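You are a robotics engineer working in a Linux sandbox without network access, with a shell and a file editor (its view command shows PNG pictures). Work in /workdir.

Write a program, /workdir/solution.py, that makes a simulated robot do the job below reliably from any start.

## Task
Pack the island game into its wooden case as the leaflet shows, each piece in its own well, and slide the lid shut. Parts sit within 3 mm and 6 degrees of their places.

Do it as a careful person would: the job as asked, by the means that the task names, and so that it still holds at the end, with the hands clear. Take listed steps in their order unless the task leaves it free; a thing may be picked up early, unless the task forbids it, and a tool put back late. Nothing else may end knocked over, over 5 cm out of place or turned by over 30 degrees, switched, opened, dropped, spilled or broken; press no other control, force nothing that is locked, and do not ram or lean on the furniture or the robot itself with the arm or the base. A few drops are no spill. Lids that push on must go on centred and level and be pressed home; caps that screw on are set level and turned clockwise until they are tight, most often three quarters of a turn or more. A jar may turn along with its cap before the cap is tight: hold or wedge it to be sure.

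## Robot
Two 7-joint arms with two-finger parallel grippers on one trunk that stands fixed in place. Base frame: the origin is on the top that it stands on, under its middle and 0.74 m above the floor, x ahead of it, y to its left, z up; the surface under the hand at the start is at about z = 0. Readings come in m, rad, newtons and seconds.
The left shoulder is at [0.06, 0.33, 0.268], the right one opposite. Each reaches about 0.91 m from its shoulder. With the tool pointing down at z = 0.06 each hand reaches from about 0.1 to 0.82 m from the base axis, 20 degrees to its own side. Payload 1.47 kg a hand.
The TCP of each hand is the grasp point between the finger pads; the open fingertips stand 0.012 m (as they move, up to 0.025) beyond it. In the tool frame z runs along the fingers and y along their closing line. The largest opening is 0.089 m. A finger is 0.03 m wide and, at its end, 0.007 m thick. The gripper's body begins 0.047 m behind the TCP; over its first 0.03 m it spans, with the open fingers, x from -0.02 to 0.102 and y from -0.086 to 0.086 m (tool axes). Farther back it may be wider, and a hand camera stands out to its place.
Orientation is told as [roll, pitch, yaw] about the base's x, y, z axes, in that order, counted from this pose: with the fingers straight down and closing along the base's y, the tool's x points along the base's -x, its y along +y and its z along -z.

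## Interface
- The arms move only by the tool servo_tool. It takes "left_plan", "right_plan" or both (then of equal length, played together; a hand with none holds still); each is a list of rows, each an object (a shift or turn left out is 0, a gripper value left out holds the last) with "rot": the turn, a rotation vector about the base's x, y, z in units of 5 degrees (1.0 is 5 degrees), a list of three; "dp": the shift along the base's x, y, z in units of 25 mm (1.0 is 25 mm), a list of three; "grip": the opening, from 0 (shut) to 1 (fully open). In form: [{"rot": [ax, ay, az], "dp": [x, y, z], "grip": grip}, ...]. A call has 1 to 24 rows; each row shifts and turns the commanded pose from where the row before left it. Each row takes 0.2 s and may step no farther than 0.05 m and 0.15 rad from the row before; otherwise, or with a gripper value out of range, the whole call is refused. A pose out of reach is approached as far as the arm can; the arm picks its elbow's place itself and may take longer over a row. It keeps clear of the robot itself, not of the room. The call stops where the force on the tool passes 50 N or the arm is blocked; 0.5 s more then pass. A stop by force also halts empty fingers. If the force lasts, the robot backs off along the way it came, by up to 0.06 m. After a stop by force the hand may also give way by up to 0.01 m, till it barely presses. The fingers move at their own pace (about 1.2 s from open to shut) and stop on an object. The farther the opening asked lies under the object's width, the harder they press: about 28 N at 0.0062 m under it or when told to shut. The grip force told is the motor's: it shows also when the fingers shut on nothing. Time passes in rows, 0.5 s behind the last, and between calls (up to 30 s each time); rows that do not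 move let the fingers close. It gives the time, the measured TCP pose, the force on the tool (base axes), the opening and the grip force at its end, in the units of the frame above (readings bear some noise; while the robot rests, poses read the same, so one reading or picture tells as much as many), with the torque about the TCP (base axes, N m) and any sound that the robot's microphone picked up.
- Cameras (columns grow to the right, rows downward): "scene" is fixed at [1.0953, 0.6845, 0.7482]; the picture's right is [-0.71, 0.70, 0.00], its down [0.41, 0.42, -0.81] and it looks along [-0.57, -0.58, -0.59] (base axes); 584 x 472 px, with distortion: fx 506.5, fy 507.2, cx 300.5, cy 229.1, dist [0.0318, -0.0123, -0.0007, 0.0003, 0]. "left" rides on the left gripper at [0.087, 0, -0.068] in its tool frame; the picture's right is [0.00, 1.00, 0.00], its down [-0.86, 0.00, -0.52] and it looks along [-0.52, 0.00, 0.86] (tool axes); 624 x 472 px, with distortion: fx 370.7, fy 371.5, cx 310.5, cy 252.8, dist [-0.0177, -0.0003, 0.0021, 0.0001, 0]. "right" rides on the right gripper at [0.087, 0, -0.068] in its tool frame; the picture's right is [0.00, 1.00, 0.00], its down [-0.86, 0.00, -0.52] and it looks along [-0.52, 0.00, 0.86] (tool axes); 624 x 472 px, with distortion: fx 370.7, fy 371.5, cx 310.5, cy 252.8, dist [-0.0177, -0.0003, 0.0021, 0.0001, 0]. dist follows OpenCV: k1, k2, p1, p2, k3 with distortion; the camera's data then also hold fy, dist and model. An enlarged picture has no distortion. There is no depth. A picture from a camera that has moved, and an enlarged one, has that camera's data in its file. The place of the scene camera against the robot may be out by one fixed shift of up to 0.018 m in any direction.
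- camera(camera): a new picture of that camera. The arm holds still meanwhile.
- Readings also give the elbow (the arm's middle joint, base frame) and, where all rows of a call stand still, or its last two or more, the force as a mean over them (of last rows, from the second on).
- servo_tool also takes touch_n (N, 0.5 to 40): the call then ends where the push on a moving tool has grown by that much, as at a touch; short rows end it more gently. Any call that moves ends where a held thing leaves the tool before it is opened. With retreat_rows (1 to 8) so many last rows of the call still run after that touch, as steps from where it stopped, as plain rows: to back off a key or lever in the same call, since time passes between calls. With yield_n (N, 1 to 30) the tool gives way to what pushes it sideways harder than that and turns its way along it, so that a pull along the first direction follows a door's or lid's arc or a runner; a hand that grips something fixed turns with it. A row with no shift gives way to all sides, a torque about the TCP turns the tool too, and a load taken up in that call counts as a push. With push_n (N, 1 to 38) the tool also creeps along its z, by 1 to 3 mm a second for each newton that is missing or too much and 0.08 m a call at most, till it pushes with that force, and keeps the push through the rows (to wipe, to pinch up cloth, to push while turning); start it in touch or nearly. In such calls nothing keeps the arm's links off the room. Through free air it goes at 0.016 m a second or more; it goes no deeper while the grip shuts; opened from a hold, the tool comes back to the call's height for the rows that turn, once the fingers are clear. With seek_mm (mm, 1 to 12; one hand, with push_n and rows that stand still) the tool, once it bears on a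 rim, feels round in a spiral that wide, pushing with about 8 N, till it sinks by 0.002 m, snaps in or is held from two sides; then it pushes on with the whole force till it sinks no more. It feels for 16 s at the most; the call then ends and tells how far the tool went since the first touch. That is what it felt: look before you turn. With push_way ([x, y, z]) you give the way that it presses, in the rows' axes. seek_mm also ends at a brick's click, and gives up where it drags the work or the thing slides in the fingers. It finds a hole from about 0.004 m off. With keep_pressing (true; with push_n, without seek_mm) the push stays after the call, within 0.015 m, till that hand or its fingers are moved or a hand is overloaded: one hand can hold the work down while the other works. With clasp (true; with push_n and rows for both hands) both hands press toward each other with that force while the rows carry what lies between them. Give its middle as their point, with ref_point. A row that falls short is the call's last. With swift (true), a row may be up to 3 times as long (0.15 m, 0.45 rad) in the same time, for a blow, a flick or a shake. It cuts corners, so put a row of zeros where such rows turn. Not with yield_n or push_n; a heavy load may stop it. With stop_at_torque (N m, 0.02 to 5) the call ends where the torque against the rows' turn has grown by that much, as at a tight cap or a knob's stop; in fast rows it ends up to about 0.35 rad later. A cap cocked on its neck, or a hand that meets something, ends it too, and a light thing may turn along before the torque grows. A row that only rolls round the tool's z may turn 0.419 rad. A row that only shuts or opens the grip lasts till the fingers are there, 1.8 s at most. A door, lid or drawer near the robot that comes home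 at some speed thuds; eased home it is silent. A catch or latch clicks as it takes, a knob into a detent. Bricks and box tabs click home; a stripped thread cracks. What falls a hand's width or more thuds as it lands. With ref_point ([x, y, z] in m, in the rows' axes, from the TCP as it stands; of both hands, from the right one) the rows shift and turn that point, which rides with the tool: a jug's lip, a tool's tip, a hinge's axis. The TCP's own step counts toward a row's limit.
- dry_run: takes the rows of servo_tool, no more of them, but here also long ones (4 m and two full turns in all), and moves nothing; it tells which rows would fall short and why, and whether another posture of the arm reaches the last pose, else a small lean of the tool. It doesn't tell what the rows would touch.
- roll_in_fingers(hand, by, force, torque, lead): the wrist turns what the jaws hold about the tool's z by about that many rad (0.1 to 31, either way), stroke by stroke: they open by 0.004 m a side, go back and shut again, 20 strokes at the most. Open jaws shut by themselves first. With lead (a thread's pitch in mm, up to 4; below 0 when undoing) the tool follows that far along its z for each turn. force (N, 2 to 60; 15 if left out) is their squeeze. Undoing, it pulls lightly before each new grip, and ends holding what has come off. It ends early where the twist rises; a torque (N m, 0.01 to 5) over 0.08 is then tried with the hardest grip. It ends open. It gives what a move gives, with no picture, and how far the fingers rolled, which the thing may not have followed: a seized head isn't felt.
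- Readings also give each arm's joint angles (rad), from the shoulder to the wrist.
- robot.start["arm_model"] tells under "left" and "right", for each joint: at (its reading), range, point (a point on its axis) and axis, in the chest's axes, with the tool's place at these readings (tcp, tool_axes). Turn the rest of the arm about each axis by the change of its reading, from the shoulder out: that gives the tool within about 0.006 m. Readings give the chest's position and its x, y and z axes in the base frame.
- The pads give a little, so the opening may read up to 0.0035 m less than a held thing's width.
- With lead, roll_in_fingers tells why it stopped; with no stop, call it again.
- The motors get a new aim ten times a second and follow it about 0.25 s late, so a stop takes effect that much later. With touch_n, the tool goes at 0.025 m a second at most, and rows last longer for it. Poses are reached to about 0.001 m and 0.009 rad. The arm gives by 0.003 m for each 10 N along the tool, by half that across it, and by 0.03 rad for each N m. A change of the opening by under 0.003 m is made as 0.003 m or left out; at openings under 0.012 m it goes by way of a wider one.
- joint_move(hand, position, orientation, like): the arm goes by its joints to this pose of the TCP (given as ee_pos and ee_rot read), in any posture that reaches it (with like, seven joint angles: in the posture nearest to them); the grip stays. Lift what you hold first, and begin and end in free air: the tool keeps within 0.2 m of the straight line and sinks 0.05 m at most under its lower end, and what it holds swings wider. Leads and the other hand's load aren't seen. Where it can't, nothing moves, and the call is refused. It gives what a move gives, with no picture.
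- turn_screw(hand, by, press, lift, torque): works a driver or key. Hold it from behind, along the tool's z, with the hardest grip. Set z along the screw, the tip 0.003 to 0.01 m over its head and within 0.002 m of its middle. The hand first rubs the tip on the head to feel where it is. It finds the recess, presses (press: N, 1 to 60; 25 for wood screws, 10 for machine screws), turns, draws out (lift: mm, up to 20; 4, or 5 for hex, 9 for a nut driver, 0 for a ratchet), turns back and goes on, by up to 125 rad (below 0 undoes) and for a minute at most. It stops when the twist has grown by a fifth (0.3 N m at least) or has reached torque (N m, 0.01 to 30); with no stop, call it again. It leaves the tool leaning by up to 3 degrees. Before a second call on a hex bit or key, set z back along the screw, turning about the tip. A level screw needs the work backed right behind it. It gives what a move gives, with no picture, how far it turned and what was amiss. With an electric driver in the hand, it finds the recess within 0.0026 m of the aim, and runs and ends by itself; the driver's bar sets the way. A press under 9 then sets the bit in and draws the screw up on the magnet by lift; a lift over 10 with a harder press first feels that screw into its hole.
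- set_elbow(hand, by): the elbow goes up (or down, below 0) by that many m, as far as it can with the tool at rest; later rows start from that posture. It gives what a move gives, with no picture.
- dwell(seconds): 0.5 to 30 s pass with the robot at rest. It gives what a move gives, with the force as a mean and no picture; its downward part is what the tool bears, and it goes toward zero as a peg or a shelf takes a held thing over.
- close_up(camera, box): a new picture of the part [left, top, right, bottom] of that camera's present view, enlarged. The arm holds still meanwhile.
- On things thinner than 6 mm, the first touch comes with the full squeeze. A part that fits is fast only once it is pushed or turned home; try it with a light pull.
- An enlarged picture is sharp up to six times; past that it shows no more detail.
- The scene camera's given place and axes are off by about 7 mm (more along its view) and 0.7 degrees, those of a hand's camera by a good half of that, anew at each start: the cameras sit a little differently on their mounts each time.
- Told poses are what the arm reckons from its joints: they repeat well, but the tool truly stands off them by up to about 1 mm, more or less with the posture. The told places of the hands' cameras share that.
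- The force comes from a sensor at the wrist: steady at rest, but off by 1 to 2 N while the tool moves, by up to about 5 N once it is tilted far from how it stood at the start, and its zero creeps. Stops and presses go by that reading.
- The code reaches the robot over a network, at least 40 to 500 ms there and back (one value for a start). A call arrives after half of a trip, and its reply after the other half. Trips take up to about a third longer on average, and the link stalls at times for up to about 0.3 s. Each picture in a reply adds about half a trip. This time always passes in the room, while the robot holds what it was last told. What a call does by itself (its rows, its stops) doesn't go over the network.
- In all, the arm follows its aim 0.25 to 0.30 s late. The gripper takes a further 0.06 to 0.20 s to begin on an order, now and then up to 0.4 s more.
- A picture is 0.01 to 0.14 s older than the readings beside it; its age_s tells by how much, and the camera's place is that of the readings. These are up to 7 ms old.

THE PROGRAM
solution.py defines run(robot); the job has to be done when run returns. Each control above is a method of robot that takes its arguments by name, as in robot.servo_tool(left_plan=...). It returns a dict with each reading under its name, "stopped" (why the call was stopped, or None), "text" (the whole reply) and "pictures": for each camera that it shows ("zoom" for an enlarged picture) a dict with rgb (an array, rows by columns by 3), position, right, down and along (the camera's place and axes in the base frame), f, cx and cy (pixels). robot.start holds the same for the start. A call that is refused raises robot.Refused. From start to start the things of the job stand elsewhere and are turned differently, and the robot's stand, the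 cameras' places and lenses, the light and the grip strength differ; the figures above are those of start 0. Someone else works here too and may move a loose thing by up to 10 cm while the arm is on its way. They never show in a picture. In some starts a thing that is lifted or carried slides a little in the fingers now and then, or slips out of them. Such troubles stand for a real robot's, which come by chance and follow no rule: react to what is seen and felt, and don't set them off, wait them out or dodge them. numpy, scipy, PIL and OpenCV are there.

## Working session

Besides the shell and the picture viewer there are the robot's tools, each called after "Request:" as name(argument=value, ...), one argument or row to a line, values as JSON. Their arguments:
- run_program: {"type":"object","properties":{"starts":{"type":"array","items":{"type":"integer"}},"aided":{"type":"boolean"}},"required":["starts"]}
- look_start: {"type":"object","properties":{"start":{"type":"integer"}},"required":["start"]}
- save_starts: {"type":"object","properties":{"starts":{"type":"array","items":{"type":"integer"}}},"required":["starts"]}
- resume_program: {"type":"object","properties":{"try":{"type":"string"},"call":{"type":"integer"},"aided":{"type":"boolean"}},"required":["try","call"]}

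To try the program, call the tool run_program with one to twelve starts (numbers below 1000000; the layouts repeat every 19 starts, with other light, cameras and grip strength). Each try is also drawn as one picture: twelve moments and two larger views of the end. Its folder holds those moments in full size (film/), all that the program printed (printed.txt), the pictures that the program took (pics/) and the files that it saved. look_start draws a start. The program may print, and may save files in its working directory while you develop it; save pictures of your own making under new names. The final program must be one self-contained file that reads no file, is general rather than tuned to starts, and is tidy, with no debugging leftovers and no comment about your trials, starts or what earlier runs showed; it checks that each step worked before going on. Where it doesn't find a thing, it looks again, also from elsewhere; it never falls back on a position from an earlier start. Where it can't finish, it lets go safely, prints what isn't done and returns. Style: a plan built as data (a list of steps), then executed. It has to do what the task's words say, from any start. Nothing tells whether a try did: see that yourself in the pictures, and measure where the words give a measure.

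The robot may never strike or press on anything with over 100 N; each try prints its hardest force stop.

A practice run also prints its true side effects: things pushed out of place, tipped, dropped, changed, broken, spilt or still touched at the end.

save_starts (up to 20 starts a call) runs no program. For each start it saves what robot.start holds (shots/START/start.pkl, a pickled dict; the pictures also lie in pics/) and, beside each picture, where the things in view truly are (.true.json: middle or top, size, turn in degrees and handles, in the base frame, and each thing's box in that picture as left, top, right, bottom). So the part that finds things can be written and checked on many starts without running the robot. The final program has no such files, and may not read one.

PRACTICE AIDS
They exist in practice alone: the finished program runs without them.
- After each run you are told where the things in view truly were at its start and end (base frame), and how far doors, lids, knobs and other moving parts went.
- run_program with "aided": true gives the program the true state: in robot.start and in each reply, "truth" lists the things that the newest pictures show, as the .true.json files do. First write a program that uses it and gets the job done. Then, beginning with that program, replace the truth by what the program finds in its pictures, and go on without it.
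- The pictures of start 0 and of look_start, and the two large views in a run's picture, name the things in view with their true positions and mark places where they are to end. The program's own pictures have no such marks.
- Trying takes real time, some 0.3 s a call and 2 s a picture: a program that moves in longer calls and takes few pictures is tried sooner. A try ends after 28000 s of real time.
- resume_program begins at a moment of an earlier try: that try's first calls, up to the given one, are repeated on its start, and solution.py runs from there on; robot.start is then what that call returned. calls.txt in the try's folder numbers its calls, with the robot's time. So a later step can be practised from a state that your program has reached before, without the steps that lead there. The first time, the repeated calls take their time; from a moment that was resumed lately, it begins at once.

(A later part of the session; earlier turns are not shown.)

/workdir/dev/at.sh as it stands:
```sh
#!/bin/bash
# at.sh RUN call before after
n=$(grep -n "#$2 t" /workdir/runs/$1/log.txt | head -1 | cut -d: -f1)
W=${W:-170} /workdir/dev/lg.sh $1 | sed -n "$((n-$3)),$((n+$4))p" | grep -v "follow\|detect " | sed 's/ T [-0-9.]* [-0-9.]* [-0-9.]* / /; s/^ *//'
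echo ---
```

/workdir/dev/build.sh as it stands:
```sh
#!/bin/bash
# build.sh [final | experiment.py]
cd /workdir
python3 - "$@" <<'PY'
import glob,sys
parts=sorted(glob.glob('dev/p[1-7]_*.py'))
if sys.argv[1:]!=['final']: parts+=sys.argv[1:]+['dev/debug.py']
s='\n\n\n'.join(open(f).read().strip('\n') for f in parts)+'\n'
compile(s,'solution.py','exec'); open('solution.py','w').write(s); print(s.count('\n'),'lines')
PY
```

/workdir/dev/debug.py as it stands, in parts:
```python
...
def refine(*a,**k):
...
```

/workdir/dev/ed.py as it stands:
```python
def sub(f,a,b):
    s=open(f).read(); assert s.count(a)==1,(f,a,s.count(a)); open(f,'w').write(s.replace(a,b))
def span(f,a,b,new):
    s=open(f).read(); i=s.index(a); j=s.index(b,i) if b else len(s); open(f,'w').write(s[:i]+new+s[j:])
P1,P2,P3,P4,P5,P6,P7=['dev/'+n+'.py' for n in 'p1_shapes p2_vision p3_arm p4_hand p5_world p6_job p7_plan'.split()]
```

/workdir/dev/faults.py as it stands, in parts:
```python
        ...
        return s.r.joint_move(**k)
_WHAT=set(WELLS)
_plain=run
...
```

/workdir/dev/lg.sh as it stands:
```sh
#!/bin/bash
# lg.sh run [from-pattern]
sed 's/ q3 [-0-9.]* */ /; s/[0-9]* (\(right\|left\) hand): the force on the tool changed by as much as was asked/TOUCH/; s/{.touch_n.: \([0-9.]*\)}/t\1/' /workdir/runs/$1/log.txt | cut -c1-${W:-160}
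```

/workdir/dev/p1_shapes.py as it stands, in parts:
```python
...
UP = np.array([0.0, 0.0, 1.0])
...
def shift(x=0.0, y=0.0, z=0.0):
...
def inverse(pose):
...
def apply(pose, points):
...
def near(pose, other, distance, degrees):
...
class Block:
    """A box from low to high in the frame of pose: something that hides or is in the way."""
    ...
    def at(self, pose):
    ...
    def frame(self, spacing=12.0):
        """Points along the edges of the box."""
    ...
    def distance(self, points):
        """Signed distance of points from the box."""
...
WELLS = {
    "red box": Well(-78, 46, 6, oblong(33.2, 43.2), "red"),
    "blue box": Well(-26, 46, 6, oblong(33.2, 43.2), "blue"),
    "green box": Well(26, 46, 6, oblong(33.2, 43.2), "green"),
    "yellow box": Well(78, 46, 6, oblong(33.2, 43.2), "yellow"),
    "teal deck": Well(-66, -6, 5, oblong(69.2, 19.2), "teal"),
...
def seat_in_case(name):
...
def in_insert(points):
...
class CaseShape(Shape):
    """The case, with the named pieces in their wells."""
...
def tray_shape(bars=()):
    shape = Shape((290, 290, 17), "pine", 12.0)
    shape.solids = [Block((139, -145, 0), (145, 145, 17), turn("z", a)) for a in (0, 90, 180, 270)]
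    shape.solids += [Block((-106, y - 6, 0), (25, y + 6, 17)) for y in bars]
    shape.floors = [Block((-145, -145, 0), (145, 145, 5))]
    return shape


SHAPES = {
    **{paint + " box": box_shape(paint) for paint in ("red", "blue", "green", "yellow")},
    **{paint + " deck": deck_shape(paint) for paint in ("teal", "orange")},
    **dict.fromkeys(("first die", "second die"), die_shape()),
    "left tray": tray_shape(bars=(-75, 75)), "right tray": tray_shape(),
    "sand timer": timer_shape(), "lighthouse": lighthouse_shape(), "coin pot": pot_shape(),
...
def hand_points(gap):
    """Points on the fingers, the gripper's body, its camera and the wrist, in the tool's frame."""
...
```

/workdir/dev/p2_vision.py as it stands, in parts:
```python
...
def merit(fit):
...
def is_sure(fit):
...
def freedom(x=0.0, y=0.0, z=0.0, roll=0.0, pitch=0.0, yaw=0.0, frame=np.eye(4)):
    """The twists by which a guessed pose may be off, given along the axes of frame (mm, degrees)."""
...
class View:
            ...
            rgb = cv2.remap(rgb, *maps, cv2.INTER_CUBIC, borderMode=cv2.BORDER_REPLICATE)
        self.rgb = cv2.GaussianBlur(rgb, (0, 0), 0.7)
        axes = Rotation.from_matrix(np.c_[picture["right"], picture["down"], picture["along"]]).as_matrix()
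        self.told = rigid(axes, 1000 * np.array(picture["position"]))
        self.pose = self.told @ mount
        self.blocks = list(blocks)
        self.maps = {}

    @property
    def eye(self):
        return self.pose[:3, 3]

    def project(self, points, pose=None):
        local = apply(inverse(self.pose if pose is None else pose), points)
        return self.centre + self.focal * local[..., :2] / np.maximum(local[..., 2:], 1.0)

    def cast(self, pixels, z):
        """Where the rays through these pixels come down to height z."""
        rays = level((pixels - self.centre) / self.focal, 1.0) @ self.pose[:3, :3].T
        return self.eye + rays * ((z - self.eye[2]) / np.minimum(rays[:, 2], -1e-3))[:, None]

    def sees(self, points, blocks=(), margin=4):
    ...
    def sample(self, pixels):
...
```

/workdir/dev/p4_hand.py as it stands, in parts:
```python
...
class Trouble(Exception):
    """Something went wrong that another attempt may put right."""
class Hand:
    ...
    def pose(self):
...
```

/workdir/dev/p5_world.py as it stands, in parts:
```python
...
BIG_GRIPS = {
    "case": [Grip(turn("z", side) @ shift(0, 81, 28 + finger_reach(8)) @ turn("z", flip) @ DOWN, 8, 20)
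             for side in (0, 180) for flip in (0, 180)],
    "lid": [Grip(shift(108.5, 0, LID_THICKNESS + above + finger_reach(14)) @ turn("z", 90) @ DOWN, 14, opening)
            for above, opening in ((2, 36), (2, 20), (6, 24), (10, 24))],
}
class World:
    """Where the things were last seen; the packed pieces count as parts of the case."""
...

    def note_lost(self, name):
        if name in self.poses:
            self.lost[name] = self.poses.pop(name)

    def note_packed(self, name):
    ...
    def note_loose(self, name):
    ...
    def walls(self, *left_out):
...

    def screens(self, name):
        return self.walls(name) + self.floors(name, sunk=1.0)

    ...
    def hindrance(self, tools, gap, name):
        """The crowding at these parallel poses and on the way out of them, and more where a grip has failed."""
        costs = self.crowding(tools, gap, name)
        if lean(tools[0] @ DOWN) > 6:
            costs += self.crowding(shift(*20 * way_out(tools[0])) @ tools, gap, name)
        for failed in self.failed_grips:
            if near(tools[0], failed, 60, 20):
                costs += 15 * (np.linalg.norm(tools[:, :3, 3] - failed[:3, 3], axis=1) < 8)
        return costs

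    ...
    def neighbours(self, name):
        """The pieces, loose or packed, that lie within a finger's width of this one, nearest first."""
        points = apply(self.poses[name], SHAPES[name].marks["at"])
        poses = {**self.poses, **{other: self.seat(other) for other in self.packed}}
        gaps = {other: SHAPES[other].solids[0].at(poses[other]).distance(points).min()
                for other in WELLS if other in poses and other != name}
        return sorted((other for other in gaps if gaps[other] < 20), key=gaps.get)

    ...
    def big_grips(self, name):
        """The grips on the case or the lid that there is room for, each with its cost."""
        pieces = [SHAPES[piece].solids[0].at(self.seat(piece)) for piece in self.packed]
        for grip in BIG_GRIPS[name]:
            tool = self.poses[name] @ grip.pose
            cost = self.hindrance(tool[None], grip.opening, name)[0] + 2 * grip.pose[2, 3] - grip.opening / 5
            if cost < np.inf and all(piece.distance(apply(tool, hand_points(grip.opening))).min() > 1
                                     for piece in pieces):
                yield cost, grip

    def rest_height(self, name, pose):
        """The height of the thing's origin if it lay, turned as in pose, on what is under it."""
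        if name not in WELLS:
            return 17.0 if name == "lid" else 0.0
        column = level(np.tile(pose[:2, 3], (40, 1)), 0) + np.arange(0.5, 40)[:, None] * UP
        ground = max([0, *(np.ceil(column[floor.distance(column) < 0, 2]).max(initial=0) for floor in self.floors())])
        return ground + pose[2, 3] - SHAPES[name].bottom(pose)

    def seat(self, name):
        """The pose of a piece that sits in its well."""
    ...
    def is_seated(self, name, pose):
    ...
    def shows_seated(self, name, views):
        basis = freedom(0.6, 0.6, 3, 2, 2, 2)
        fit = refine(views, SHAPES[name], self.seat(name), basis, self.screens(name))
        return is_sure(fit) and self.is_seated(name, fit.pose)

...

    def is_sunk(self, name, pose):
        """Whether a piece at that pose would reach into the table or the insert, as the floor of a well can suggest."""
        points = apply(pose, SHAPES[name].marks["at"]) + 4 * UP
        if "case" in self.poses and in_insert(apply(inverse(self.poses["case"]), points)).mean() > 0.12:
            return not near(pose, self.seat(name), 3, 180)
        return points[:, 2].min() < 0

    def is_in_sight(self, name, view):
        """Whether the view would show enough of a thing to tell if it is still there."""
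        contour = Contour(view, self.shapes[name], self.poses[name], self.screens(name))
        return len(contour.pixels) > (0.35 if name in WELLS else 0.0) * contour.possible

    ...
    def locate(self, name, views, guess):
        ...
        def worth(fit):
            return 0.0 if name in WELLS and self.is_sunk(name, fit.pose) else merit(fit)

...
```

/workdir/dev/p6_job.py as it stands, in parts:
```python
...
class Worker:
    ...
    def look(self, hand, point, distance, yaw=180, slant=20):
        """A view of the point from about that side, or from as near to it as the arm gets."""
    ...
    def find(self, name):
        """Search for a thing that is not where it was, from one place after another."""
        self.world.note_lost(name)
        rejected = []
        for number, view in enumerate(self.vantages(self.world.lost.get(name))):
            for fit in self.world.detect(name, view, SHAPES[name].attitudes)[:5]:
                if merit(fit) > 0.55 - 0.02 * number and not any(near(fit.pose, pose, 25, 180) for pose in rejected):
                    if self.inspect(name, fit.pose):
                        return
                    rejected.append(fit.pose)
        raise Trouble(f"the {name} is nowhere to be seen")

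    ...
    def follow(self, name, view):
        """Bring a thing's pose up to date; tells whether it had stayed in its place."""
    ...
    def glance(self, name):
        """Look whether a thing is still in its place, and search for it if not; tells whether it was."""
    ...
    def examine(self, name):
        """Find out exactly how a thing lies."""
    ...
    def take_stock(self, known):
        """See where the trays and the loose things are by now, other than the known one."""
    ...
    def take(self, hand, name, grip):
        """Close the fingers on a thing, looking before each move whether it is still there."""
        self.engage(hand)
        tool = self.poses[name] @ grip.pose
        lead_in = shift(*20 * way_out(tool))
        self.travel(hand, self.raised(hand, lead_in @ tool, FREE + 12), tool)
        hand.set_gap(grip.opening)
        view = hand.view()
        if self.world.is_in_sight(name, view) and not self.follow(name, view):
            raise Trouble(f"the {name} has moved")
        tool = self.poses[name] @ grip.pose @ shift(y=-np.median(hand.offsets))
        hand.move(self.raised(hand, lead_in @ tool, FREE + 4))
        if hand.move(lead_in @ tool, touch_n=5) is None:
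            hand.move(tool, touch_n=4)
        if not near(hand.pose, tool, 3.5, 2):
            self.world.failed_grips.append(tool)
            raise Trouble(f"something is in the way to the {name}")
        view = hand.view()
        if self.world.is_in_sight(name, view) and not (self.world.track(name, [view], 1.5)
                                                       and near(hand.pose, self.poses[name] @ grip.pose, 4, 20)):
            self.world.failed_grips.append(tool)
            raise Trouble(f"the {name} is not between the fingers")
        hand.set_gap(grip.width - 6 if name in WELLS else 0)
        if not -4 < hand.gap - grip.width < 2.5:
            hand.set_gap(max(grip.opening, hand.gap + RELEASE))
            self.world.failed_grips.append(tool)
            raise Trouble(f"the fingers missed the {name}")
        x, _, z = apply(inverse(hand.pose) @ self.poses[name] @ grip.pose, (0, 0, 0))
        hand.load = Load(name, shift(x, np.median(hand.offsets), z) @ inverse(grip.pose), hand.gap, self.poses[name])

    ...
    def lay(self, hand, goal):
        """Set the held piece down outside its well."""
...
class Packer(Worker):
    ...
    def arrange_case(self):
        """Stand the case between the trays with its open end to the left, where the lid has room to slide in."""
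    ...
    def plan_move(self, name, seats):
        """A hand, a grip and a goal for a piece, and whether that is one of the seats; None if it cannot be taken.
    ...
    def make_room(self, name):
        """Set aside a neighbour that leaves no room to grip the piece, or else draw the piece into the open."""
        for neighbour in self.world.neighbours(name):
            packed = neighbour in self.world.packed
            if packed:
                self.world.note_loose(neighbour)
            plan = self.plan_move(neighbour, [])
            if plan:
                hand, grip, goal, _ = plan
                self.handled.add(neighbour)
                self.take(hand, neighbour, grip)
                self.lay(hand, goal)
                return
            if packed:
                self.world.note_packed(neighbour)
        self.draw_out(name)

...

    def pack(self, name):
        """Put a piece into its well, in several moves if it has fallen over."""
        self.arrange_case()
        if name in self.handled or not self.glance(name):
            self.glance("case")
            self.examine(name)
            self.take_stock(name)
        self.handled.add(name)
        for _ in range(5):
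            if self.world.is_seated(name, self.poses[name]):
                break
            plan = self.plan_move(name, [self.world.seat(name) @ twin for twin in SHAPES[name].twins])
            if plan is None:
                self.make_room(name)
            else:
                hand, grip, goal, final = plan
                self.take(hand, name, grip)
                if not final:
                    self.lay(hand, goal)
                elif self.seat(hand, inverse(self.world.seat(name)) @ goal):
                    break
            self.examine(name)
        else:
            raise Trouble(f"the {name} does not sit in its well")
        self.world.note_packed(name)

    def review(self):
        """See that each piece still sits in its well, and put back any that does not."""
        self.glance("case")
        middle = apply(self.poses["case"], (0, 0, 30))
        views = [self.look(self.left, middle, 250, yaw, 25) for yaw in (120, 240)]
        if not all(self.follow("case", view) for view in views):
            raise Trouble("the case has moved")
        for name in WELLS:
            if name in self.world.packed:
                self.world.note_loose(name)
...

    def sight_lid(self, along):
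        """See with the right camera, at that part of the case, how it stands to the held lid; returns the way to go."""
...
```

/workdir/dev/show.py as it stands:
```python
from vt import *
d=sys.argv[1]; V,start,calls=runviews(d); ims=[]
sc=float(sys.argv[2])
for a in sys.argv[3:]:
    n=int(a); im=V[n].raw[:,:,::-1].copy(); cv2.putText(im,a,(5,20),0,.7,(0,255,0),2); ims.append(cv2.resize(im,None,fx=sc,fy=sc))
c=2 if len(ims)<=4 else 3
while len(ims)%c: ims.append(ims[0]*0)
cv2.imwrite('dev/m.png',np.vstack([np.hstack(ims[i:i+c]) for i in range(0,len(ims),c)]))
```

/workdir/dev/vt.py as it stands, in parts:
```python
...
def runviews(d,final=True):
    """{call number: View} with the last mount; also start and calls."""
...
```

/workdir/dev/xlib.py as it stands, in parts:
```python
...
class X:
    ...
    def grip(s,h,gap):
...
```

View /workdir/dev/m.png

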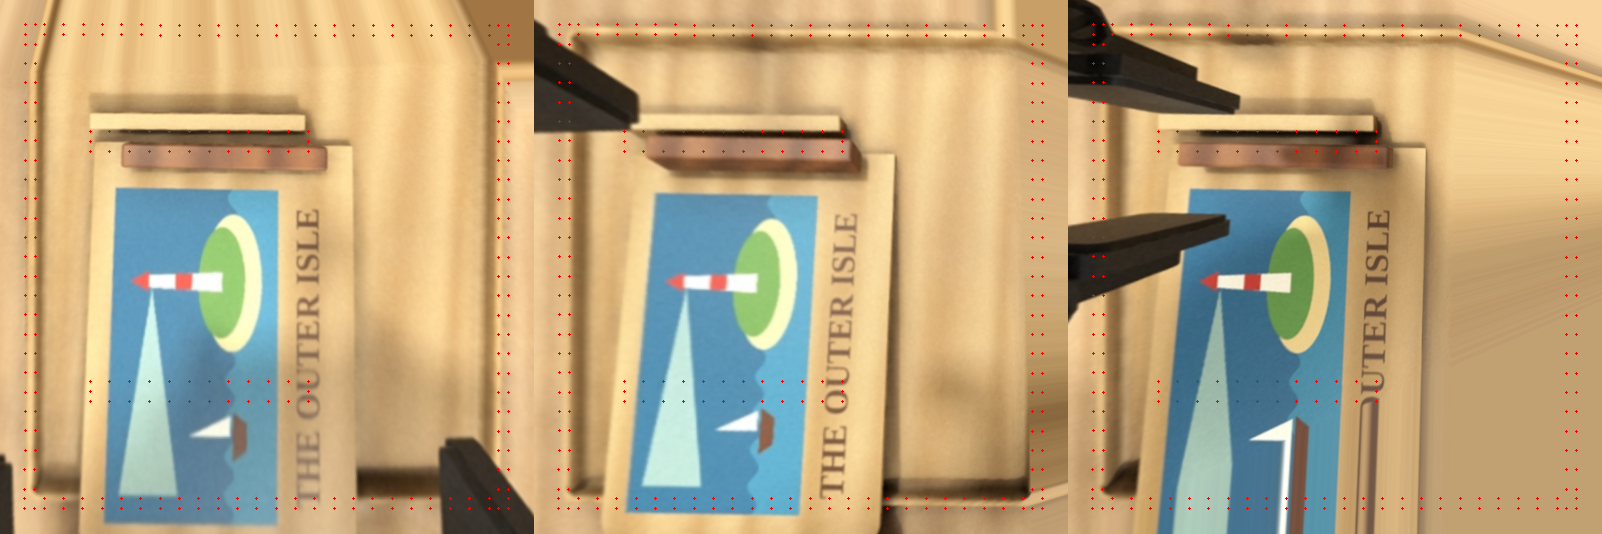

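```bash
cd /workdir && python3 - <<'E'
exec(open('dev/ed.py').read())
sub(P1,'Block((139, -145, 0), (145, 145, 17)','Block((135, -145, 0), (145, 145, 17)')
sub(P1,'bars=(-75, 75)','bars=(-86, 86)')
sub(P5,'''            if near(tools[0], failed, 60, 20):
                costs += 15 * (np.linalg.norm(tools[:, :3, 3] - failed[:3, 3], axis=1) < 8)''','''            if near(tools[0], failed, 60, 20):
                costs += 3 * np.maximum(8 - np.linalg.norm(tools[:, :3, 3] - failed[:3, 3], axis=1), 0)''')
E
cat > dev/t42.py <<'E'
from vt import *
ims=[]
for d,t in (('022_start46','left tray'),('022_start47','left tray'),('022_start47','right tray')):
    V,s,c=runviews('runs/'+d); T=c[-1][3]['poses'][t]
    p=apply(T,[(-100,-86,17),(20,-86,17)] if t[0]=='l' else [(-140,-140,17),(140,140,17),(-140,140,17),(140,-140,17)])
    ok=[n for n,v in V.items() if v.snap and 'lid' in v.snap['poses'] and v.sees(p,[b.at(v.snap['poses']['lid']) for b in SHAPES['lid'].solids]).all()]
    v=V[min(ok,key=lambda n:np.linalg.norm(V[n].eye-p.mean(0)))]
    u,w=np.meshgrid(np.arange(-160,160,.7),np.arange(160,-160,-.7))
    im=np.ascontiguousarray(v.sample(v.project(apply(T,np.stack([u,w,u*0+17],-1)))).clip(0,255).astype('u1')[:,:,::-1])
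    for b in SHAPES[t].solids:
        for p in b.frame(): cv2.circle(im,(int((p[0]+160)/.7),int((160-p[1])/.7)),1,(0,0,255),-1)
    ims.append(im)
cv2.imwrite('dev/m.png',np.hstack(ims))
E
python3 dev/t42.py
```

```text
(no output)
```

View /workdir/dev/m.png

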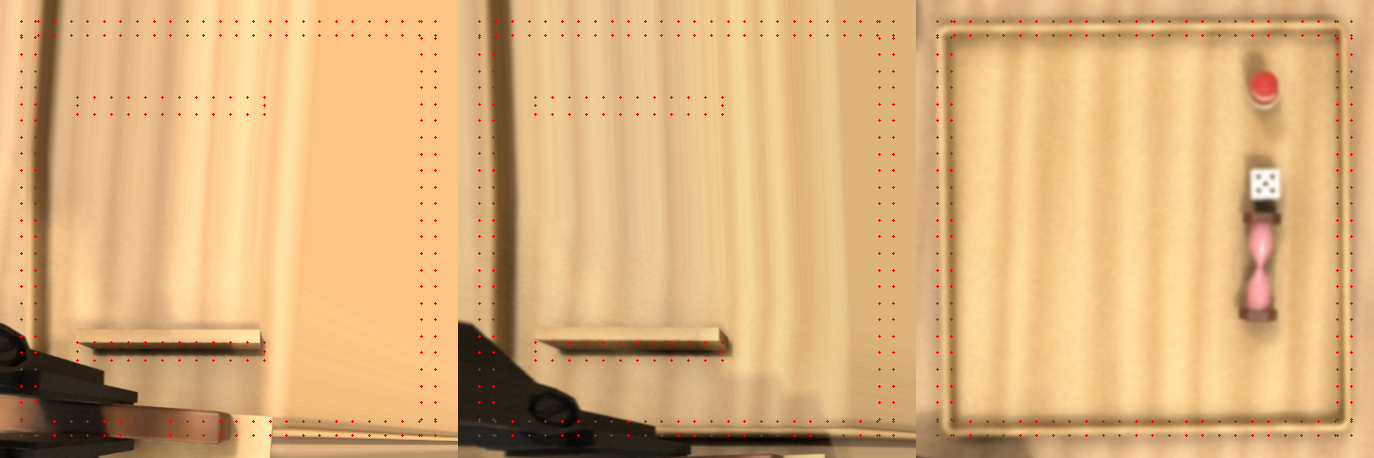

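```bash
cd /workdir && python3 - <<'E'
exec(open('dev/ed.py').read())
sub(P1,'bars=(-86, 86)','bars=(-75, 86)')
sub('dev/faults.py','_WHAT=set(WELLS)','_WHAT={*WELLS,"lid"}')
E
dev/build.sh dev/faults.py
```

```text
2216 lines
```

Request:
run_program(
  starts=[20,23,49,52],
  aided=true,
)

```text
start 20: the program ran to its end; ended at 1495 s after 813 calls; force stops 0; side effects: none; picture: runs/023_start20/film.png
truly, at the start (base frame, m): game case middle [0.532, -0.003, 0.032], turned 88.0 degrees; player box middle [0.424, -0.283, 0.023], turned 90.0 degrees; player box middle [0.424, -0.413, 0.023], turned 90.0 degrees; player box middle [0.424, -0.218, 0.023], turned 90.0 degrees; player box middle [0.424, -0.348, 0.023], turned 90.0 degrees; card deck middle [0.509, -0.258, 0.027], turned 90.0 degrees; card deck middle [0.509, -0.373, 0.027], turned 90.0 degrees; sand timer middle [0.594, -0.38, 0.017], turned -180.0 degrees; game die middle [0.594, -0.282, 0.015], turned 90.0 degrees; game die middle [0.617, 0.293, 0.015], turned 89.0 degrees; coin pot middle [0.615, 0.213, 0.022], turned 89.0 degrees; lighthouse pawn middle [0.594, -0.217, 0.026], turned 90.0 degrees; sliding lid middle [0.475, 0.296, 0.028], turned 89.0 degrees; island game leaflet middle [0.202, -0.069, 0.133], turned 90.0 degrees; island game tray middle [0.509, -0.313, 0.008], turned 90.0 degrees; island game tray middle [0.517, 0.295, 0.009], turned 89.0 degrees
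truly, at the end (base frame, m): game case middle [0.533, -0.003, 0.032], turned 88.0 degrees; sliding lid middle [0.533, 0.001, 0.064], turned 88.0 degrees; island game tray middle [0.509, -0.313, 0.008], turned 90.0 degrees; island game tray middle [0.517, 0.295, 0.009], turned 89.0 degrees; green shorts middle [0.286, -0.612, 0.036], its own corners (two of the hem, then the upper outer ends) [[0.246, -0.66, 0.005], [0.356, -0.64, 0.005], [0.373, -0.663, 0.03], [0.243, -0.703, 0.009]], the middle of its top edge [0.371, -0.62, 0.049], 19% lying open; clothes basket middle [0.295, -0.61, 0.043], turned 90.0 degrees
The game is packed cpu 255

start 23: the program ran to its end; ended at 1334 s after 795 calls; force stops 0; side effects: none; picture: runs/023_start23/film.png
truly, at the start (base frame, m): game case middle [0.491, 0.098, 0.032], turned 89.0 degrees; player box middle [0.43, -0.185, 0.023], turned 90.0 degrees; player box middle [0.43, -0.315, 0.023], turned 90.0 degrees; player box middle [0.43, -0.12, 0.023], turned 90.0 degrees; player box middle [0.43, -0.25, 0.023], turned 90.0 degrees; card deck middle [0.515, -0.16, 0.027], turned 90.0 degrees; card deck middle [0.515, -0.275, 0.027], turned 90.0 degrees; sand timer middle [0.6, -0.282, 0.017], turned -180.0 degrees; game die middle [0.6, -0.185, 0.015], turned 90.0 degrees; game die middle [0.619, 0.455, 0.015], turned 97.0 degrees; coin pot middle [0.628, 0.376, 0.022], turned 97.0 degrees; lighthouse pawn middle [0.6, -0.12, 0.026], turned 90.0 degrees; sliding lid middle [0.44, 0.556, 0.027], turned -133.0 degrees; island game tray middle [0.519, 0.444, 0.009], turned 97.0 degrees; island game leaflet middle [0.201, -0.038, 0.133], turned 90.0 degrees; island game tray middle [0.515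, -0.215, 0.008], turned 90.0 degrees
truly, at the end (base frame, m): game case middle [0.48, 0.062, 0.032], turned 90.0 degrees; sliding lid middle [0.48, 0.066, 0.064], turned 90.0 degrees; island game tray middle [0.519, 0.443, 0.009], turned 97.0 degrees; green shorts middle [0.286, -0.512, 0.036], its own corners (two of the hem, then the upper outer ends) [[0.246, -0.56, 0.005], [0.356, -0.54, 0.005], [0.373, -0.563, 0.03], [0.243, -0.603, 0.009]], the middle of its top edge [0.371, -0.52, 0.049], 19% lying open; clothes basket middle [0.295, -0.51, 0.043], turned 90.0 degrees; island game tray middle [0.515, -0.215, 0.008], turned 90.0 degrees
The game is packed cpu 256

start 49: the program ran to its end; ended at 1994 s after 1021 calls; force stops 0; side effects: none; picture: runs/023_start49/film.png
truly, at the start (base frame, m): game case middle [0.541, -0.003, 0.032], turned -82.0 degrees; player box middle [0.43, -0.285, 0.023], turned 90.0 degrees; player box middle [0.43, -0.415, 0.023], turned 90.0 degrees; player box middle [0.43, -0.22, 0.023], turned 90.0 degrees; player box middle [0.43, -0.35, 0.023], turned 90.0 degrees; card deck middle [0.515, -0.26, 0.027], turned 90.0 degrees; card deck middle [0.515, -0.375, 0.027], turned 90.0 degrees; sand timer middle [0.6, -0.383, 0.017], turned -180.0 degrees; game die middle [0.6, -0.285, 0.015], turned 90.0 degrees; game die middle [0.607, 0.316, 0.015], turned 90.0 degrees; coin pot middle [0.606, 0.236, 0.022], turned 90.0 degrees; lighthouse pawn middle [0.6, -0.22, 0.026], turned 90.0 degrees; sliding lid middle [0.413, 0.383, 0.027], turned 28.0 degrees; island game leaflet middle [0.201, 0.002, 0.133], turned 89.0 degrees; island game tray middle [0.515, -0.315, 0.008], turned 90.0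 degrees; island game tray middle [0.507, 0.316, 0.009], turned 90.0 degrees
truly, at the end (base frame, m): game case middle [0.482, 0.001, 0.032], turned 90.0 degrees; player box middle [0.465, -0.267, 0.023], turned 90.0 degrees; player box middle [0.435, -0.025, 0.025], turned 90.0 degrees; player box middle [0.436, 0.027, 0.025], turned 90.0 degrees; player box middle [0.435, 0.079, 0.025], turned 90.0 degrees; card deck middle [0.479, -0.065, 0.033], turned 90.0 degrees; card deck middle [0.528, -0.065, 0.028], turned 90.0 degrees; sand timer middle [0.565, -0.286, 0.017], turned -180.0 degrees; game die middle [0.531, 0.001, 0.023], turned 90.0 degrees; game die middle [0.531, 0.041, 0.023], turned 90.0 degrees; coin pot middle [0.529, 0.087, 0.026], turned 18.0 degrees; lighthouse pawn middle [0.578, 0.225, 0.026], turned 115.0 degrees; sliding lid middle [0.413, 0.383, 0.027], turned 28.0 degrees; island game tray middle [0.515, -0.315, 0.008], turned 90.0 degrees; island game tray middle [0.507, 0.316, 0.009], turned 90.0 degrees; island game leaflet middle [0.201, 0.002, 0.133], turned 89.0 degrees
something is in the way to the teal deck.x4 the second die does not sit in its well. Not done put the teal deck into its well cpu 454

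start 52: the program ran to its end; ended at 1449 s after 844 calls; force stops 0; side effects: none; picture: runs/023_start52/film.png
truly, at the start (base frame, m): game case middle [0.495, 0.03, 0.032], turned -79.0 degrees; player box middle [0.39, -0.237, 0.023], turned 88.0 degrees; player box middle [0.386, -0.367, 0.023], turned 88.0 degrees; player box middle [0.392, -0.172, 0.023], turned 88.0 degrees; player box middle [0.388, -0.302, 0.023], turned 88.0 degrees; card deck middle [0.476, -0.214, 0.027], turned 88.0 degrees; card deck middle [0.472, -0.329, 0.027], turned 88.0 degrees; sand timer middle [0.557, -0.339, 0.017], turned 178.0 degrees; game die middle [0.56, -0.242, 0.015], turned 88.0 degrees; game die middle [0.58, 0.374, 0.015], turned 96.0 degrees; coin pot middle [0.589, 0.294, 0.022], turned 96.0 degrees; lighthouse pawn middle [0.562, -0.177, 0.026], turned 88.0 degrees; sliding lid middle [0.438, 0.358, 0.028], turned 96.0 degrees; island game tray middle [0.474, -0.269, 0.008], turned 88.0 degrees; island game leaflet middle [0.192, 0.01, 0.133], turned 94.0 degrees; island game tray middle [0.48, 0.363, 0.009], turned 96.0 degrees
truly, at the end (base frame, m): game case middle [0.48, 0.012, 0.032], turned 90.0 degrees; game die middle [0.55, 0.323, 0.015], turned -111.0 degrees; sliding lid middle [0.48, 0.016, 0.064], turned 90.0 degrees; island game tray middle [0.48, 0.363, 0.009], turned 96.0 degrees; island game tray middle [0.474, -0.269, 0.008], turned 88.0 degrees; clothes basket middle [0.245, -0.56, 0.043], turned 90.0 degrees; green shorts middle [0.236, -0.562, 0.036], its own corners (two of the hem, then the upper outer ends) [[0.196, -0.61, 0.005], [0.306, -0.591, 0.005], [0.323, -0.613, 0.03], [0.193, -0.653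, 0.009]], the middle of its top edge [0.321, -0.57, 0.049], 19% lying open
The game is packed cpu 344
```

```bash
cd /workdir && python3 dev/fs.py 023_start[45] 420 | cut -c1-420; grep -n "shows_seated.*die" -B1 runs/023_start52/log.txt | sed 's/  */ /g' | cut -c1-170; grep -n "make_room\|draw_out\|> take " runs/023_start49/log.txt | sed 's/  */ /g' | cut -c1-80 | sed -n '8,24p;34,60p'; python3 dev/chk.py 023
```

```text
runs/023_start49
 red box: seat DROP#82 NOLOC NOLOC (432 -218 58 y90 l0)m0.97 seat
 blue box: seat DROP#144 (432 -14 36 y43 l89)m0.87 lay (435 -286 20 y87 l89)m0.96 lay (437 -286 22 y89 l0)m0.96 seat
 green box: seat DROP#244 NOLOC (432 -38 60 y89 l0)m0.98 seat
 yellow box: seat DROP#298 (433 -82 59 y95 l91)m0.84 lay (446 -316 22 y-60 l0)m0.93 seat
 teal deck: seat DROP#373 (477 -65 32 y89 l46)m0.93 lay (477 -66 32 y89 l47)m0.93 seat !something is in the wa#421 (477 -66 32 y89 l47)m0.93 seat !something is in the wa#443 (477 -65 32 y89 l48)m0.93 seat !something is in the wa#465 (477 -65 32 y90 l48)m0.92 seat !something is in the wa#487
 sand timer: seat DROP#521 (591 -346 16 y-86 l0)m0.87 seat
 lighthouse: seat DROP#569 (532 -42 69 y11 l0)m0.82 seat
 coin pot: seat DROP#628 (578 217 20 y-74 l178)m0.75 lay (588 234 19 y-66 l90)m0.89 lay (588 234 21 y93 l0)m0.85 seat
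 first die: seat DROP#733 (534 -293 14 y19 l90)m0.78 lay (564 -292 14 y-0 l0)m0.88 seat
 second die: (606 315 14 y91 l1)m0.88 seat DROP#825 (500 97 33 y-160 l122)m0.69 lay (501 97 33 y17 l54)m0.64 (504 87 30 y-173 l178)m0.96 (504 71 30 y-174 l178)m0.92 lay (504 72 30 y-175 l179)m0.97 lay (507 294 14 y96 l89)m0.90 ! does not sit in its w#954 (507 294 14 y72 l90)m0.90 lay (506 298 14 y120 l0)m0.79 seat
runs/023_start52
 red box: seat DROP#85 (401 -215 20 y-154 l90)m0.93 lay (393 -237 22 y-0 l0)m0.96 seat
 blue box: seat DROP#161 NOLOC (414 -140 30 y84 l19)m0.96 seat
 green box: seat DROP#217 (394 -172 22 y81 l0)m0.96 seat
 yellow box: seat DROP#265 (389 -269 23 y88 l0)m0.88 seat
 teal deck: seat DROP#313 (477 -200 26 y82 l0)m0.80 seat
 orange deck: seat DROP#361 (479 -286 26 y88 l0)m0.86 seat
 sand timer: seat DROP#409 (507 -34 43 y88 l18)m0.85 seat
 lighthouse: seat DROP#459 (515 -185 14 y100 l94)m0.79 lay (443 -288 25 y127 l0)m0.81 seat
 first die: seat DROP#560 (577 -358 14 y-116 l179)m0.78 lay (472 -269 14 y-50 l90)m0.90 lay (470 -265 14 y122 l1)m0.82 seat
 second die: seat DROP#667 (528 11 21 y90 l90)m0.80 lay (424 -217 14 y89 l0)m0.89 seat
1565- refine [V655] (528.3 13.1 22.8 y90.1 l0.0) => (528.3 12.8 22.9 y89.8 l0.2) e0.97 p1.00 s0.61 m0.98
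1566: shows_seated first die [V655] => True
--
1735- refine [V732] (528.1 52.6 22.8 y90.0 l0.0) => (528.2 53.0 22.3 y89.9 l0.5) e0.99 p1.00 s0.49 m0.99
1736: shows_seated second die [V732] => True
--
1772- refine [V737 V739] (527.7 12.4 22.8 y90.2 l0.0) => (528.1 12.7 19.1 y91.0 l0.3) e0.44 p0.66 s0.79 m0.51
1773: shows_seated first die [V737 V739] => False
--
1853- refine [V778] (528.3 12.7 22.8 y90.0 l0.0) => (528.4 12.9 22.4 y90.1 l0.3) e0.98 p1.00 s0.49 m0.99
1854: shows_seated first die [V778] => True
--
1856- refine [V737 V739] (528.3 52.7 22.8 y90.0 l0.0) => (528.2 52.9 22.7 y90.7 l0.8) e0.89 p0.98 s0.82 m0.92
1857: shows_seated second die [V737 V739] => True
574: > take right green box [(-0.0 -0.0 22.1 y90.0 l0.0) 32.00 48.00]
666: > take right green box [(-0.0 -0.0 22.1 y90.0 l0.0) 32.00 48.00]
716: > take right yellow box [(-0.0 -0.0 22.1 y90.0 l0.0) 32.00 48.00]
790: > take right yellow box [(32.3 0.0 13.4 y-0.0 l60.0) 42.00 58.00]
844: > take right yellow box [(-0.0 -0.0 22.1 y90.0 l0.0) 32.00 48.00]
896: > take right teal deck [(-0.0 0.0 19.5 y-0.0 l0.0) 18.00 34.00]
973: > make_room teal deck
979: > take right red box [(-0.0 -0.0 23.6 y90.0 l0.0) 32.00 35.50]
1028: > take right teal deck [(-0.0 0.0 42.0 y-0.0 l0.0) 18.00 21.50]
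1088: > take right teal deck [(-0.0 0.0 42.0 y-0.0 l0.0) 18.00 21.50]
1148: > take right teal deck [(10.0 0.0 42.0 y-0.0 l0.0) 18.00 21.50]
1208: > take right teal deck [(-10.0 0.0 42.0 y-0.0 l0.0) 18.00 21.50]
1235: > take right orange deck [(-0.0 0.0 19.5 y-0.0 l0.0) 18.00 34.00]
1285: > take right sand timer [(-0.0 -13.9 8.0 y90.0 l60.0) 75 89.00]
1355: > take right sand timer [(-0.0 -0.0 23.5 y90.0 l0.0) 75 89.00]
1405: > take right lighthouse [(-0.0 0.0 18.0 y-180.0 l0.0) 19.50 35.50]
1481: > take right lighthouse [(-0.0 0.0 21.0 y-180.0 l0.0) 19.50 35.50]
2078: > take right sand timer [(-0.0 -0.0 16.0 y-90.0 l0.0) 75 78.50]
2134: > make_room second die
2153: > draw_out second die
2197: > make_room second die
2216: > draw_out second die
2260: > make_room second die
2266: > take left lighthouse [(4.5 0.0 18.0 y-180.0 l0.0) 19.50 23.00]
2319: > take right second die [(17.4 0.0 -21.1 y0.0 l30.0) 20.00 36.00]
2420: > take left second die [(21.1 0.0 17.4 y-0.0 l60.0) 20.00 36.00]
2476: > take left second die [(-0.0 -0.0 25.5 y90.0 l0.0) 20.00 36.00]
runs/023_start49 no review
```

View /workdir/dev/m.png

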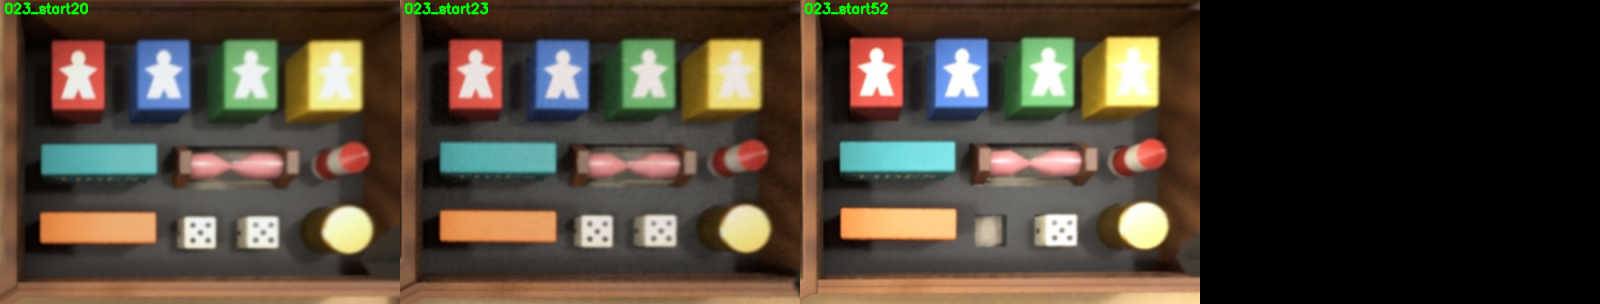

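```bash
cd /workdir && dev/at.sh 023_start49 421 8 1; dev/at.sh 023_start49 465 3 0; cat > dev/t43.py <<'E'
import glob,re,collections
R=collections.defaultdict(list)
for f in glob.glob('runs/01[4-9]*/log.txt')+glob.glob('runs/0[2-9]*/log.txt'):
    for e,p,s,m,n,r in re.findall(r'e(\S+) p(\S+) s(\S+) m(\S+)\n *shows_seated (\w+ \w+) .*=> (\w+)',open(f).read()):
        R[n,r].append((float(m),float(e),float(p),float(s),f[5:-8]))
for k in sorted(R): print(k,len(R[k]),sorted(R[k])[:2] if k[1]=='True' else R[k])
E
python3 dev/t43.py; python3 dev/show.py runs/023_start49 .8 411 418
```

```text
> take right teal deck [(-0.0 0.0 42.0 y-0.0 l0.0) 18.00 21.50]
#416 t770 r j (430.8 -65.7 134.7 y-89.3 l47.9) F 0.3 -0.3 0.3 g88.7/0 
#417 t772 r s (431.1 -65.8 134.7 y-89.4 l47.8) F 0.4 -0.4 0.2 g21.6/0 
refit teal deck [V418] (477.2 -66.1 32.7 y-90.2 l47.8) 3.00 => (476.9 -65.2 32.7 y-89.6 l47.8) e0.82 p0.96 s0.90 m0.87
#419 t773 r s (430.7 -65.2 110.3 y-89.0 l47.9) F 0.4 -0.2 0.2 g21.6/0 
#420 t775 r s (430.7 -65.4 73.9 y-89.0 l47.8) F -0.1 -0.2 0.0 g21.6/0 t5 
#421 t776 r s (433.6 -64.4 72.9 y-89.0 l47.8) F 0.8 -0.4 1.0 g21.6/0 t4 TOUCH
Trying to put the teal deck into its well: something is in the way to the teal deck.
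---
#463 t857 r s (431.3 -75.0 110.2 y-89.3 l48.3) F 1.0 0.0 0.0 g21.6/0 
#464 t859 r s (431.2 -75.4 73.7 y-89.4 l48.2) F 0.5 -0.3 0.1 g21.6/0 t5 
#465 t860 r s (431.9 -75.7 73.0 y-89.4 l48.1) F 0.7 -0.5 0.6 g21.3/0 t4 TOUCH
---
('blue box', 'True') 52 [(0.91, 0.88, 0.96, 0.75, '020_start101'), (0.93, 0.93, 0.94, 0.74, '023_start23')]
('coin pot', 'True') 51 [(0.64, 0.64, 0.63, 0.82, '017_start31'), (0.65, 0.66, 0.63, 0.81, '020_start107')]
('first die', 'False') 1 [(0.51, 0.44, 0.66, 0.79, '023_start52')]
('first die', 'True') 51 [(0.86, 0.8, 0.96, 0.85, '020_start101'), (0.91, 0.87, 0.98, 0.85, '022_start47')]
('green box', 'True') 52 [(0.88, 0.86, 0.92, 0.75, '020_start101'), (0.92, 0.95, 0.85, 0.74, '017_start31')]
('orange deck', 'True') 52 [(0.65, 0.98, 0.0, 0.79, '021_start45'), (0.65, 0.98, 0.0, 0.79, '022_start48')]
('red box', 'True') 53 [(0.89, 0.86, 0.95, 0.75, '020_start101'), (0.91, 0.91, 0.91, 0.74, '023_start23')]
('sand timer', 'True') 52 [(0.82, 0.78, 0.88, 0.89, '017_start35'), (0.82, 0.79, 0.86, 0.89, '022_start47')]
('second die', 'True') 52 [(0.83, 0.78, 0.91, 0.85, '020_start101'), (0.89, 0.85, 0.96, 0.82, '023_start20')]
('teal deck', 'True') 52 [(0.88, 0.88, 0.89, 0.67, '020_start107'), (0.88, 0.88, 0.89, 0.72, '022_start47')]
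('yellow box', 'True') 53 [(0.86, 0.85, 0.88, 0.75, '020_start101'), (0.91, 0.95, 0.84, 0.74, '020_start100')]
```

View /workdir/dev/m.png

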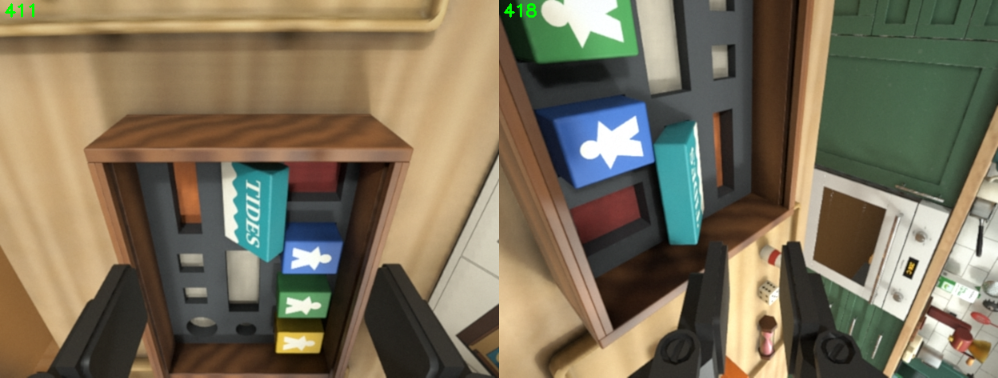

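```bash
cd /workdir && python3 - <<'E'
exec(open('dev/ed.py').read())
span(P5,'    def is_sunk(self','    def is_in_sight','''    def is_possible(self, name, pose):
        """Whether a piece could lie there: neither sunk into the table or the insert, nor in another piece's place."""
        points = apply(pose, SHAPES[name].marks["at"]) + 4 * UP
        sunk = in_insert(apply(inverse(self.poses["case"]), points)).mean() > 0.12 or points[:, 2].min() < 0
        taken = any(solid.distance(pose[:3, 3]) < 0 for other, solid in self.pieces().items() if other != name)
        return not taken and (not sunk or near(pose, self.seat(name), 3, 180))

''')
sub(P5,'return 0.0 if name in WELLS and self.is_sunk(name, fit.pose) else merit(fit)','return merit(fit) if name not in WELLS or self.is_possible(name, fit.pose) else 0.0')
sub(P5,'''        poses = {**self.poses, **{other: self.seat(other) for other in self.packed}}
        gaps = {other: SHAPES[other].solids[0].at(poses[other]).distance(points).min()
                for other in WELLS if other in poses and other != name}
''','''        gaps = {other: solid.distance(points).min() for other, solid in self.pieces().items() if other != name}
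''')
sub(P5,'''    def screens(self, name):''','''    def pieces(self):
        """The room that each piece takes up, loose or packed."""
        poses = {**self.poses, **{name: self.seat(name) for name in self.packed}}
        return {name: SHAPES[name].solids[0].at(poses[name]) for name in WELLS if name in poses}

    def screens(self, name):''')
span(P5,'        pieces = [SHAPES[piece].solids[0].at(self.seat(piece))','    def rest_height','''        for grip in BIG_GRIPS[name]:
            tool = self.poses[name] @ grip.pose
            points = apply(tool, hand_points(grip.opening))
            cost = self.hindrance(tool[None], grip.opening, name)[0] + 2 * grip.pose[2, 3] - grip.opening / 5
            if cost < np.inf and all(piece.distance(points).min() > 1 for piece in self.pieces().values()):
                yield cost, grip

''')
sub(P5,'return is_sure(fit) and self.is_seated(name, fit.pose)','return merit(fit) > 0.6 and self.is_seated(name, fit.pose)')
sub(P6,'''        rejected = []
''','''        rejected = [solid.pose for other, solid in self.world.pieces().items() if SHAPES[other] is SHAPES[name]]
''')
sub(P6,'''            if plan is None:
                self.make_room(name)''','''            if plan is None or len(self.world.failed_grips) > 1:
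                self.make_room(name)''')
sub(P6,'''        for neighbour in self.world.neighbours(name):''','''        self.world.failed_grips.clear()
        for neighbour in self.world.neighbours(name):''')
sub(P6,'''        x, _, z = apply(inverse(hand.pose) @ self.poses[name] @ grip.pose, (0, 0, 0))''','''        self.world.failed_grips.clear()
        x, _, z = apply(inverse(hand.pose) @ self.poses[name] @ grip.pose, (0, 0, 0))''')
span(P6,'    def review(self):','    def sight_lid','''    def strays(self):
        """The pieces that fresh views do not show in their wells."""
        self.glance("case")
        middle = apply(self.poses["case"], (0, 0, 30))
        views = [self.look(self.left, middle, 250, yaw, 25) for yaw in (120, 240)]
        if not all(self.follow("case", view) for view in views):
            raise Trouble("the case has moved")
        for name in list(self.world.packed):
            self.world.note_loose(name)
            if self.world.shows_seated(name, views):
                self.world.note_packed(name)
        return [name for name in WELLS if name not in self.world.packed]

    def review(self):
        """See that each piece still sits in its well, and put back any that does not."""
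        for name in self.strays():
            self.pack(name)

''')
E
grep -n '"case" in self.poses\|poses\["case"\]' dev/p5_world.py
```

```text
142:        return self.poses["case"] @ seat_in_case(name)
157:        return self.poses["case"] @ shift(3.5 + short, 0, LEDGE + lift)
168:        sunk = in_insert(apply(inverse(self.poses["case"]), points)).mean() > 0.12 or points[:, 2].min() < 0
```

```bash
cd /workdir && python3 - <<'E'
exec(open('dev/ed.py').read())
sub(P5,'return self.poses["case"] @ seat_in_case(name)','return self.case @ seat_in_case(name)')
sub(P5,'return self.poses["case"] @ shift(3.5','return self.case @ shift(3.5')
sub(P5,'inverse(self.poses["case"]), points','inverse(self.case), points')
sub(P5,'''    def note_lost(self, name):''','''    @property
    def case(self):
        return self.poses["case"] if "case" in self.poses else self.lost["case"]

    def note_lost(self, name):''')
sub(P6,'''        for name in self.strays():
            self.pack(name)
''','''        if sum(self.pack(name) for name in self.strays()):
            raise Trouble("a piece had to be put back")
''')
span(P6,'    def pack(self, name):','    def strays','''    def advance(self, name):
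        """Make one move that gets a piece nearer to sitting in its well; tells whether it is then seen there."""
        plan = self.plan_move(name, [self.world.seat(name) @ twin for twin in SHAPES[name].twins])
        if plan is None or len(self.world.failed_grips) > 1:
            self.make_room(name)
            return False
        hand, grip, goal, final = plan
        self.take(hand, name, grip)
        if not final:
            self.lay(hand, goal)
        return final and self.seat(hand, inverse(self.world.seat(name)) @ goal)

    def pack(self, name):
        """Put a piece into its well, in several moves if it has fallen over; returns how many it took."""
        self.arrange_case()
        if name in self.handled or not self.glance(name):
            self.glance("case")
            self.examine(name)
            self.take_stock(name)
        self.handled.add(name)
        moves = 0
        while not self.world.is_seated(name, self.poses[name]):
            if moves == 6:
                raise Trouble(f"the {name} does not sit in its well")
            moves += 1
            if self.advance(name):
                break
            self.examine(name)
        self.world.note_packed(name)
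        return moves

''')
E
cat > dev/t44.py <<'E'
from t29 import *
import collections
R=collections.defaultdict(list)
for d in sorted(glob.glob('runs/020*')):
    V,s,calls=runviews(d)
    r=globals()['R'] 
    class Q: start=s
    W=World()
    for n,v in V.items():
        if not v.snap or 'case' not in v.snap['poses'] or not v.snap['stand'] is not None or n%3: continue
        W.poses.clear(); W.poses['case']=v.snap['poses']['case']; W.packed=set(v.snap['packed']); W.shapes['case']=CaseShape(W.packed)
        for k in WELLS:
            if k in W.packed or k in v.snap['handled'] or not v.sees(W.seat(k)[None,:3,3],W.walls(k),30)[0]: continue
            f=refine([v],SHAPES[k],W.seat(k),freedom(.6,.6,3,2,2,2),W.screens(k))
            R[k].append((round(merit(f),2),bool(W.is_seated(k,f.pose))))
for k in R: print(k,len(R[k]),max(R[k]),max([x for x in R[k] if x[1]],default=0))
E
python3 dev/t44.py
```

```text
blue box 5 (np.float64(0.33), False) (np.float64(0.28), True)
green box 12 (np.float64(0.43), False) (np.float64(0.35), True)
teal deck 20 (np.float64(0.46), False) (np.float64(0.36), True)
sand timer 25 (np.float64(0.32), True) (np.float64(0.32), True)
yellow box 12 (np.float64(0.37), True) (np.float64(0.37), True)
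lighthouse 19 (np.float64(0.32), True) (np.float64(0.32), True)
orange deck 8 (np.float64(0.37), True) (np.float64(0.37), True)
first die 27 (np.float64(0.61), False) (np.float64(0.55), True)
coin pot 16 (np.float64(0.28), True) (np.float64(0.28), True)
second die 24 (np.float64(0.54), False) (np.float64(0.49), True)
```

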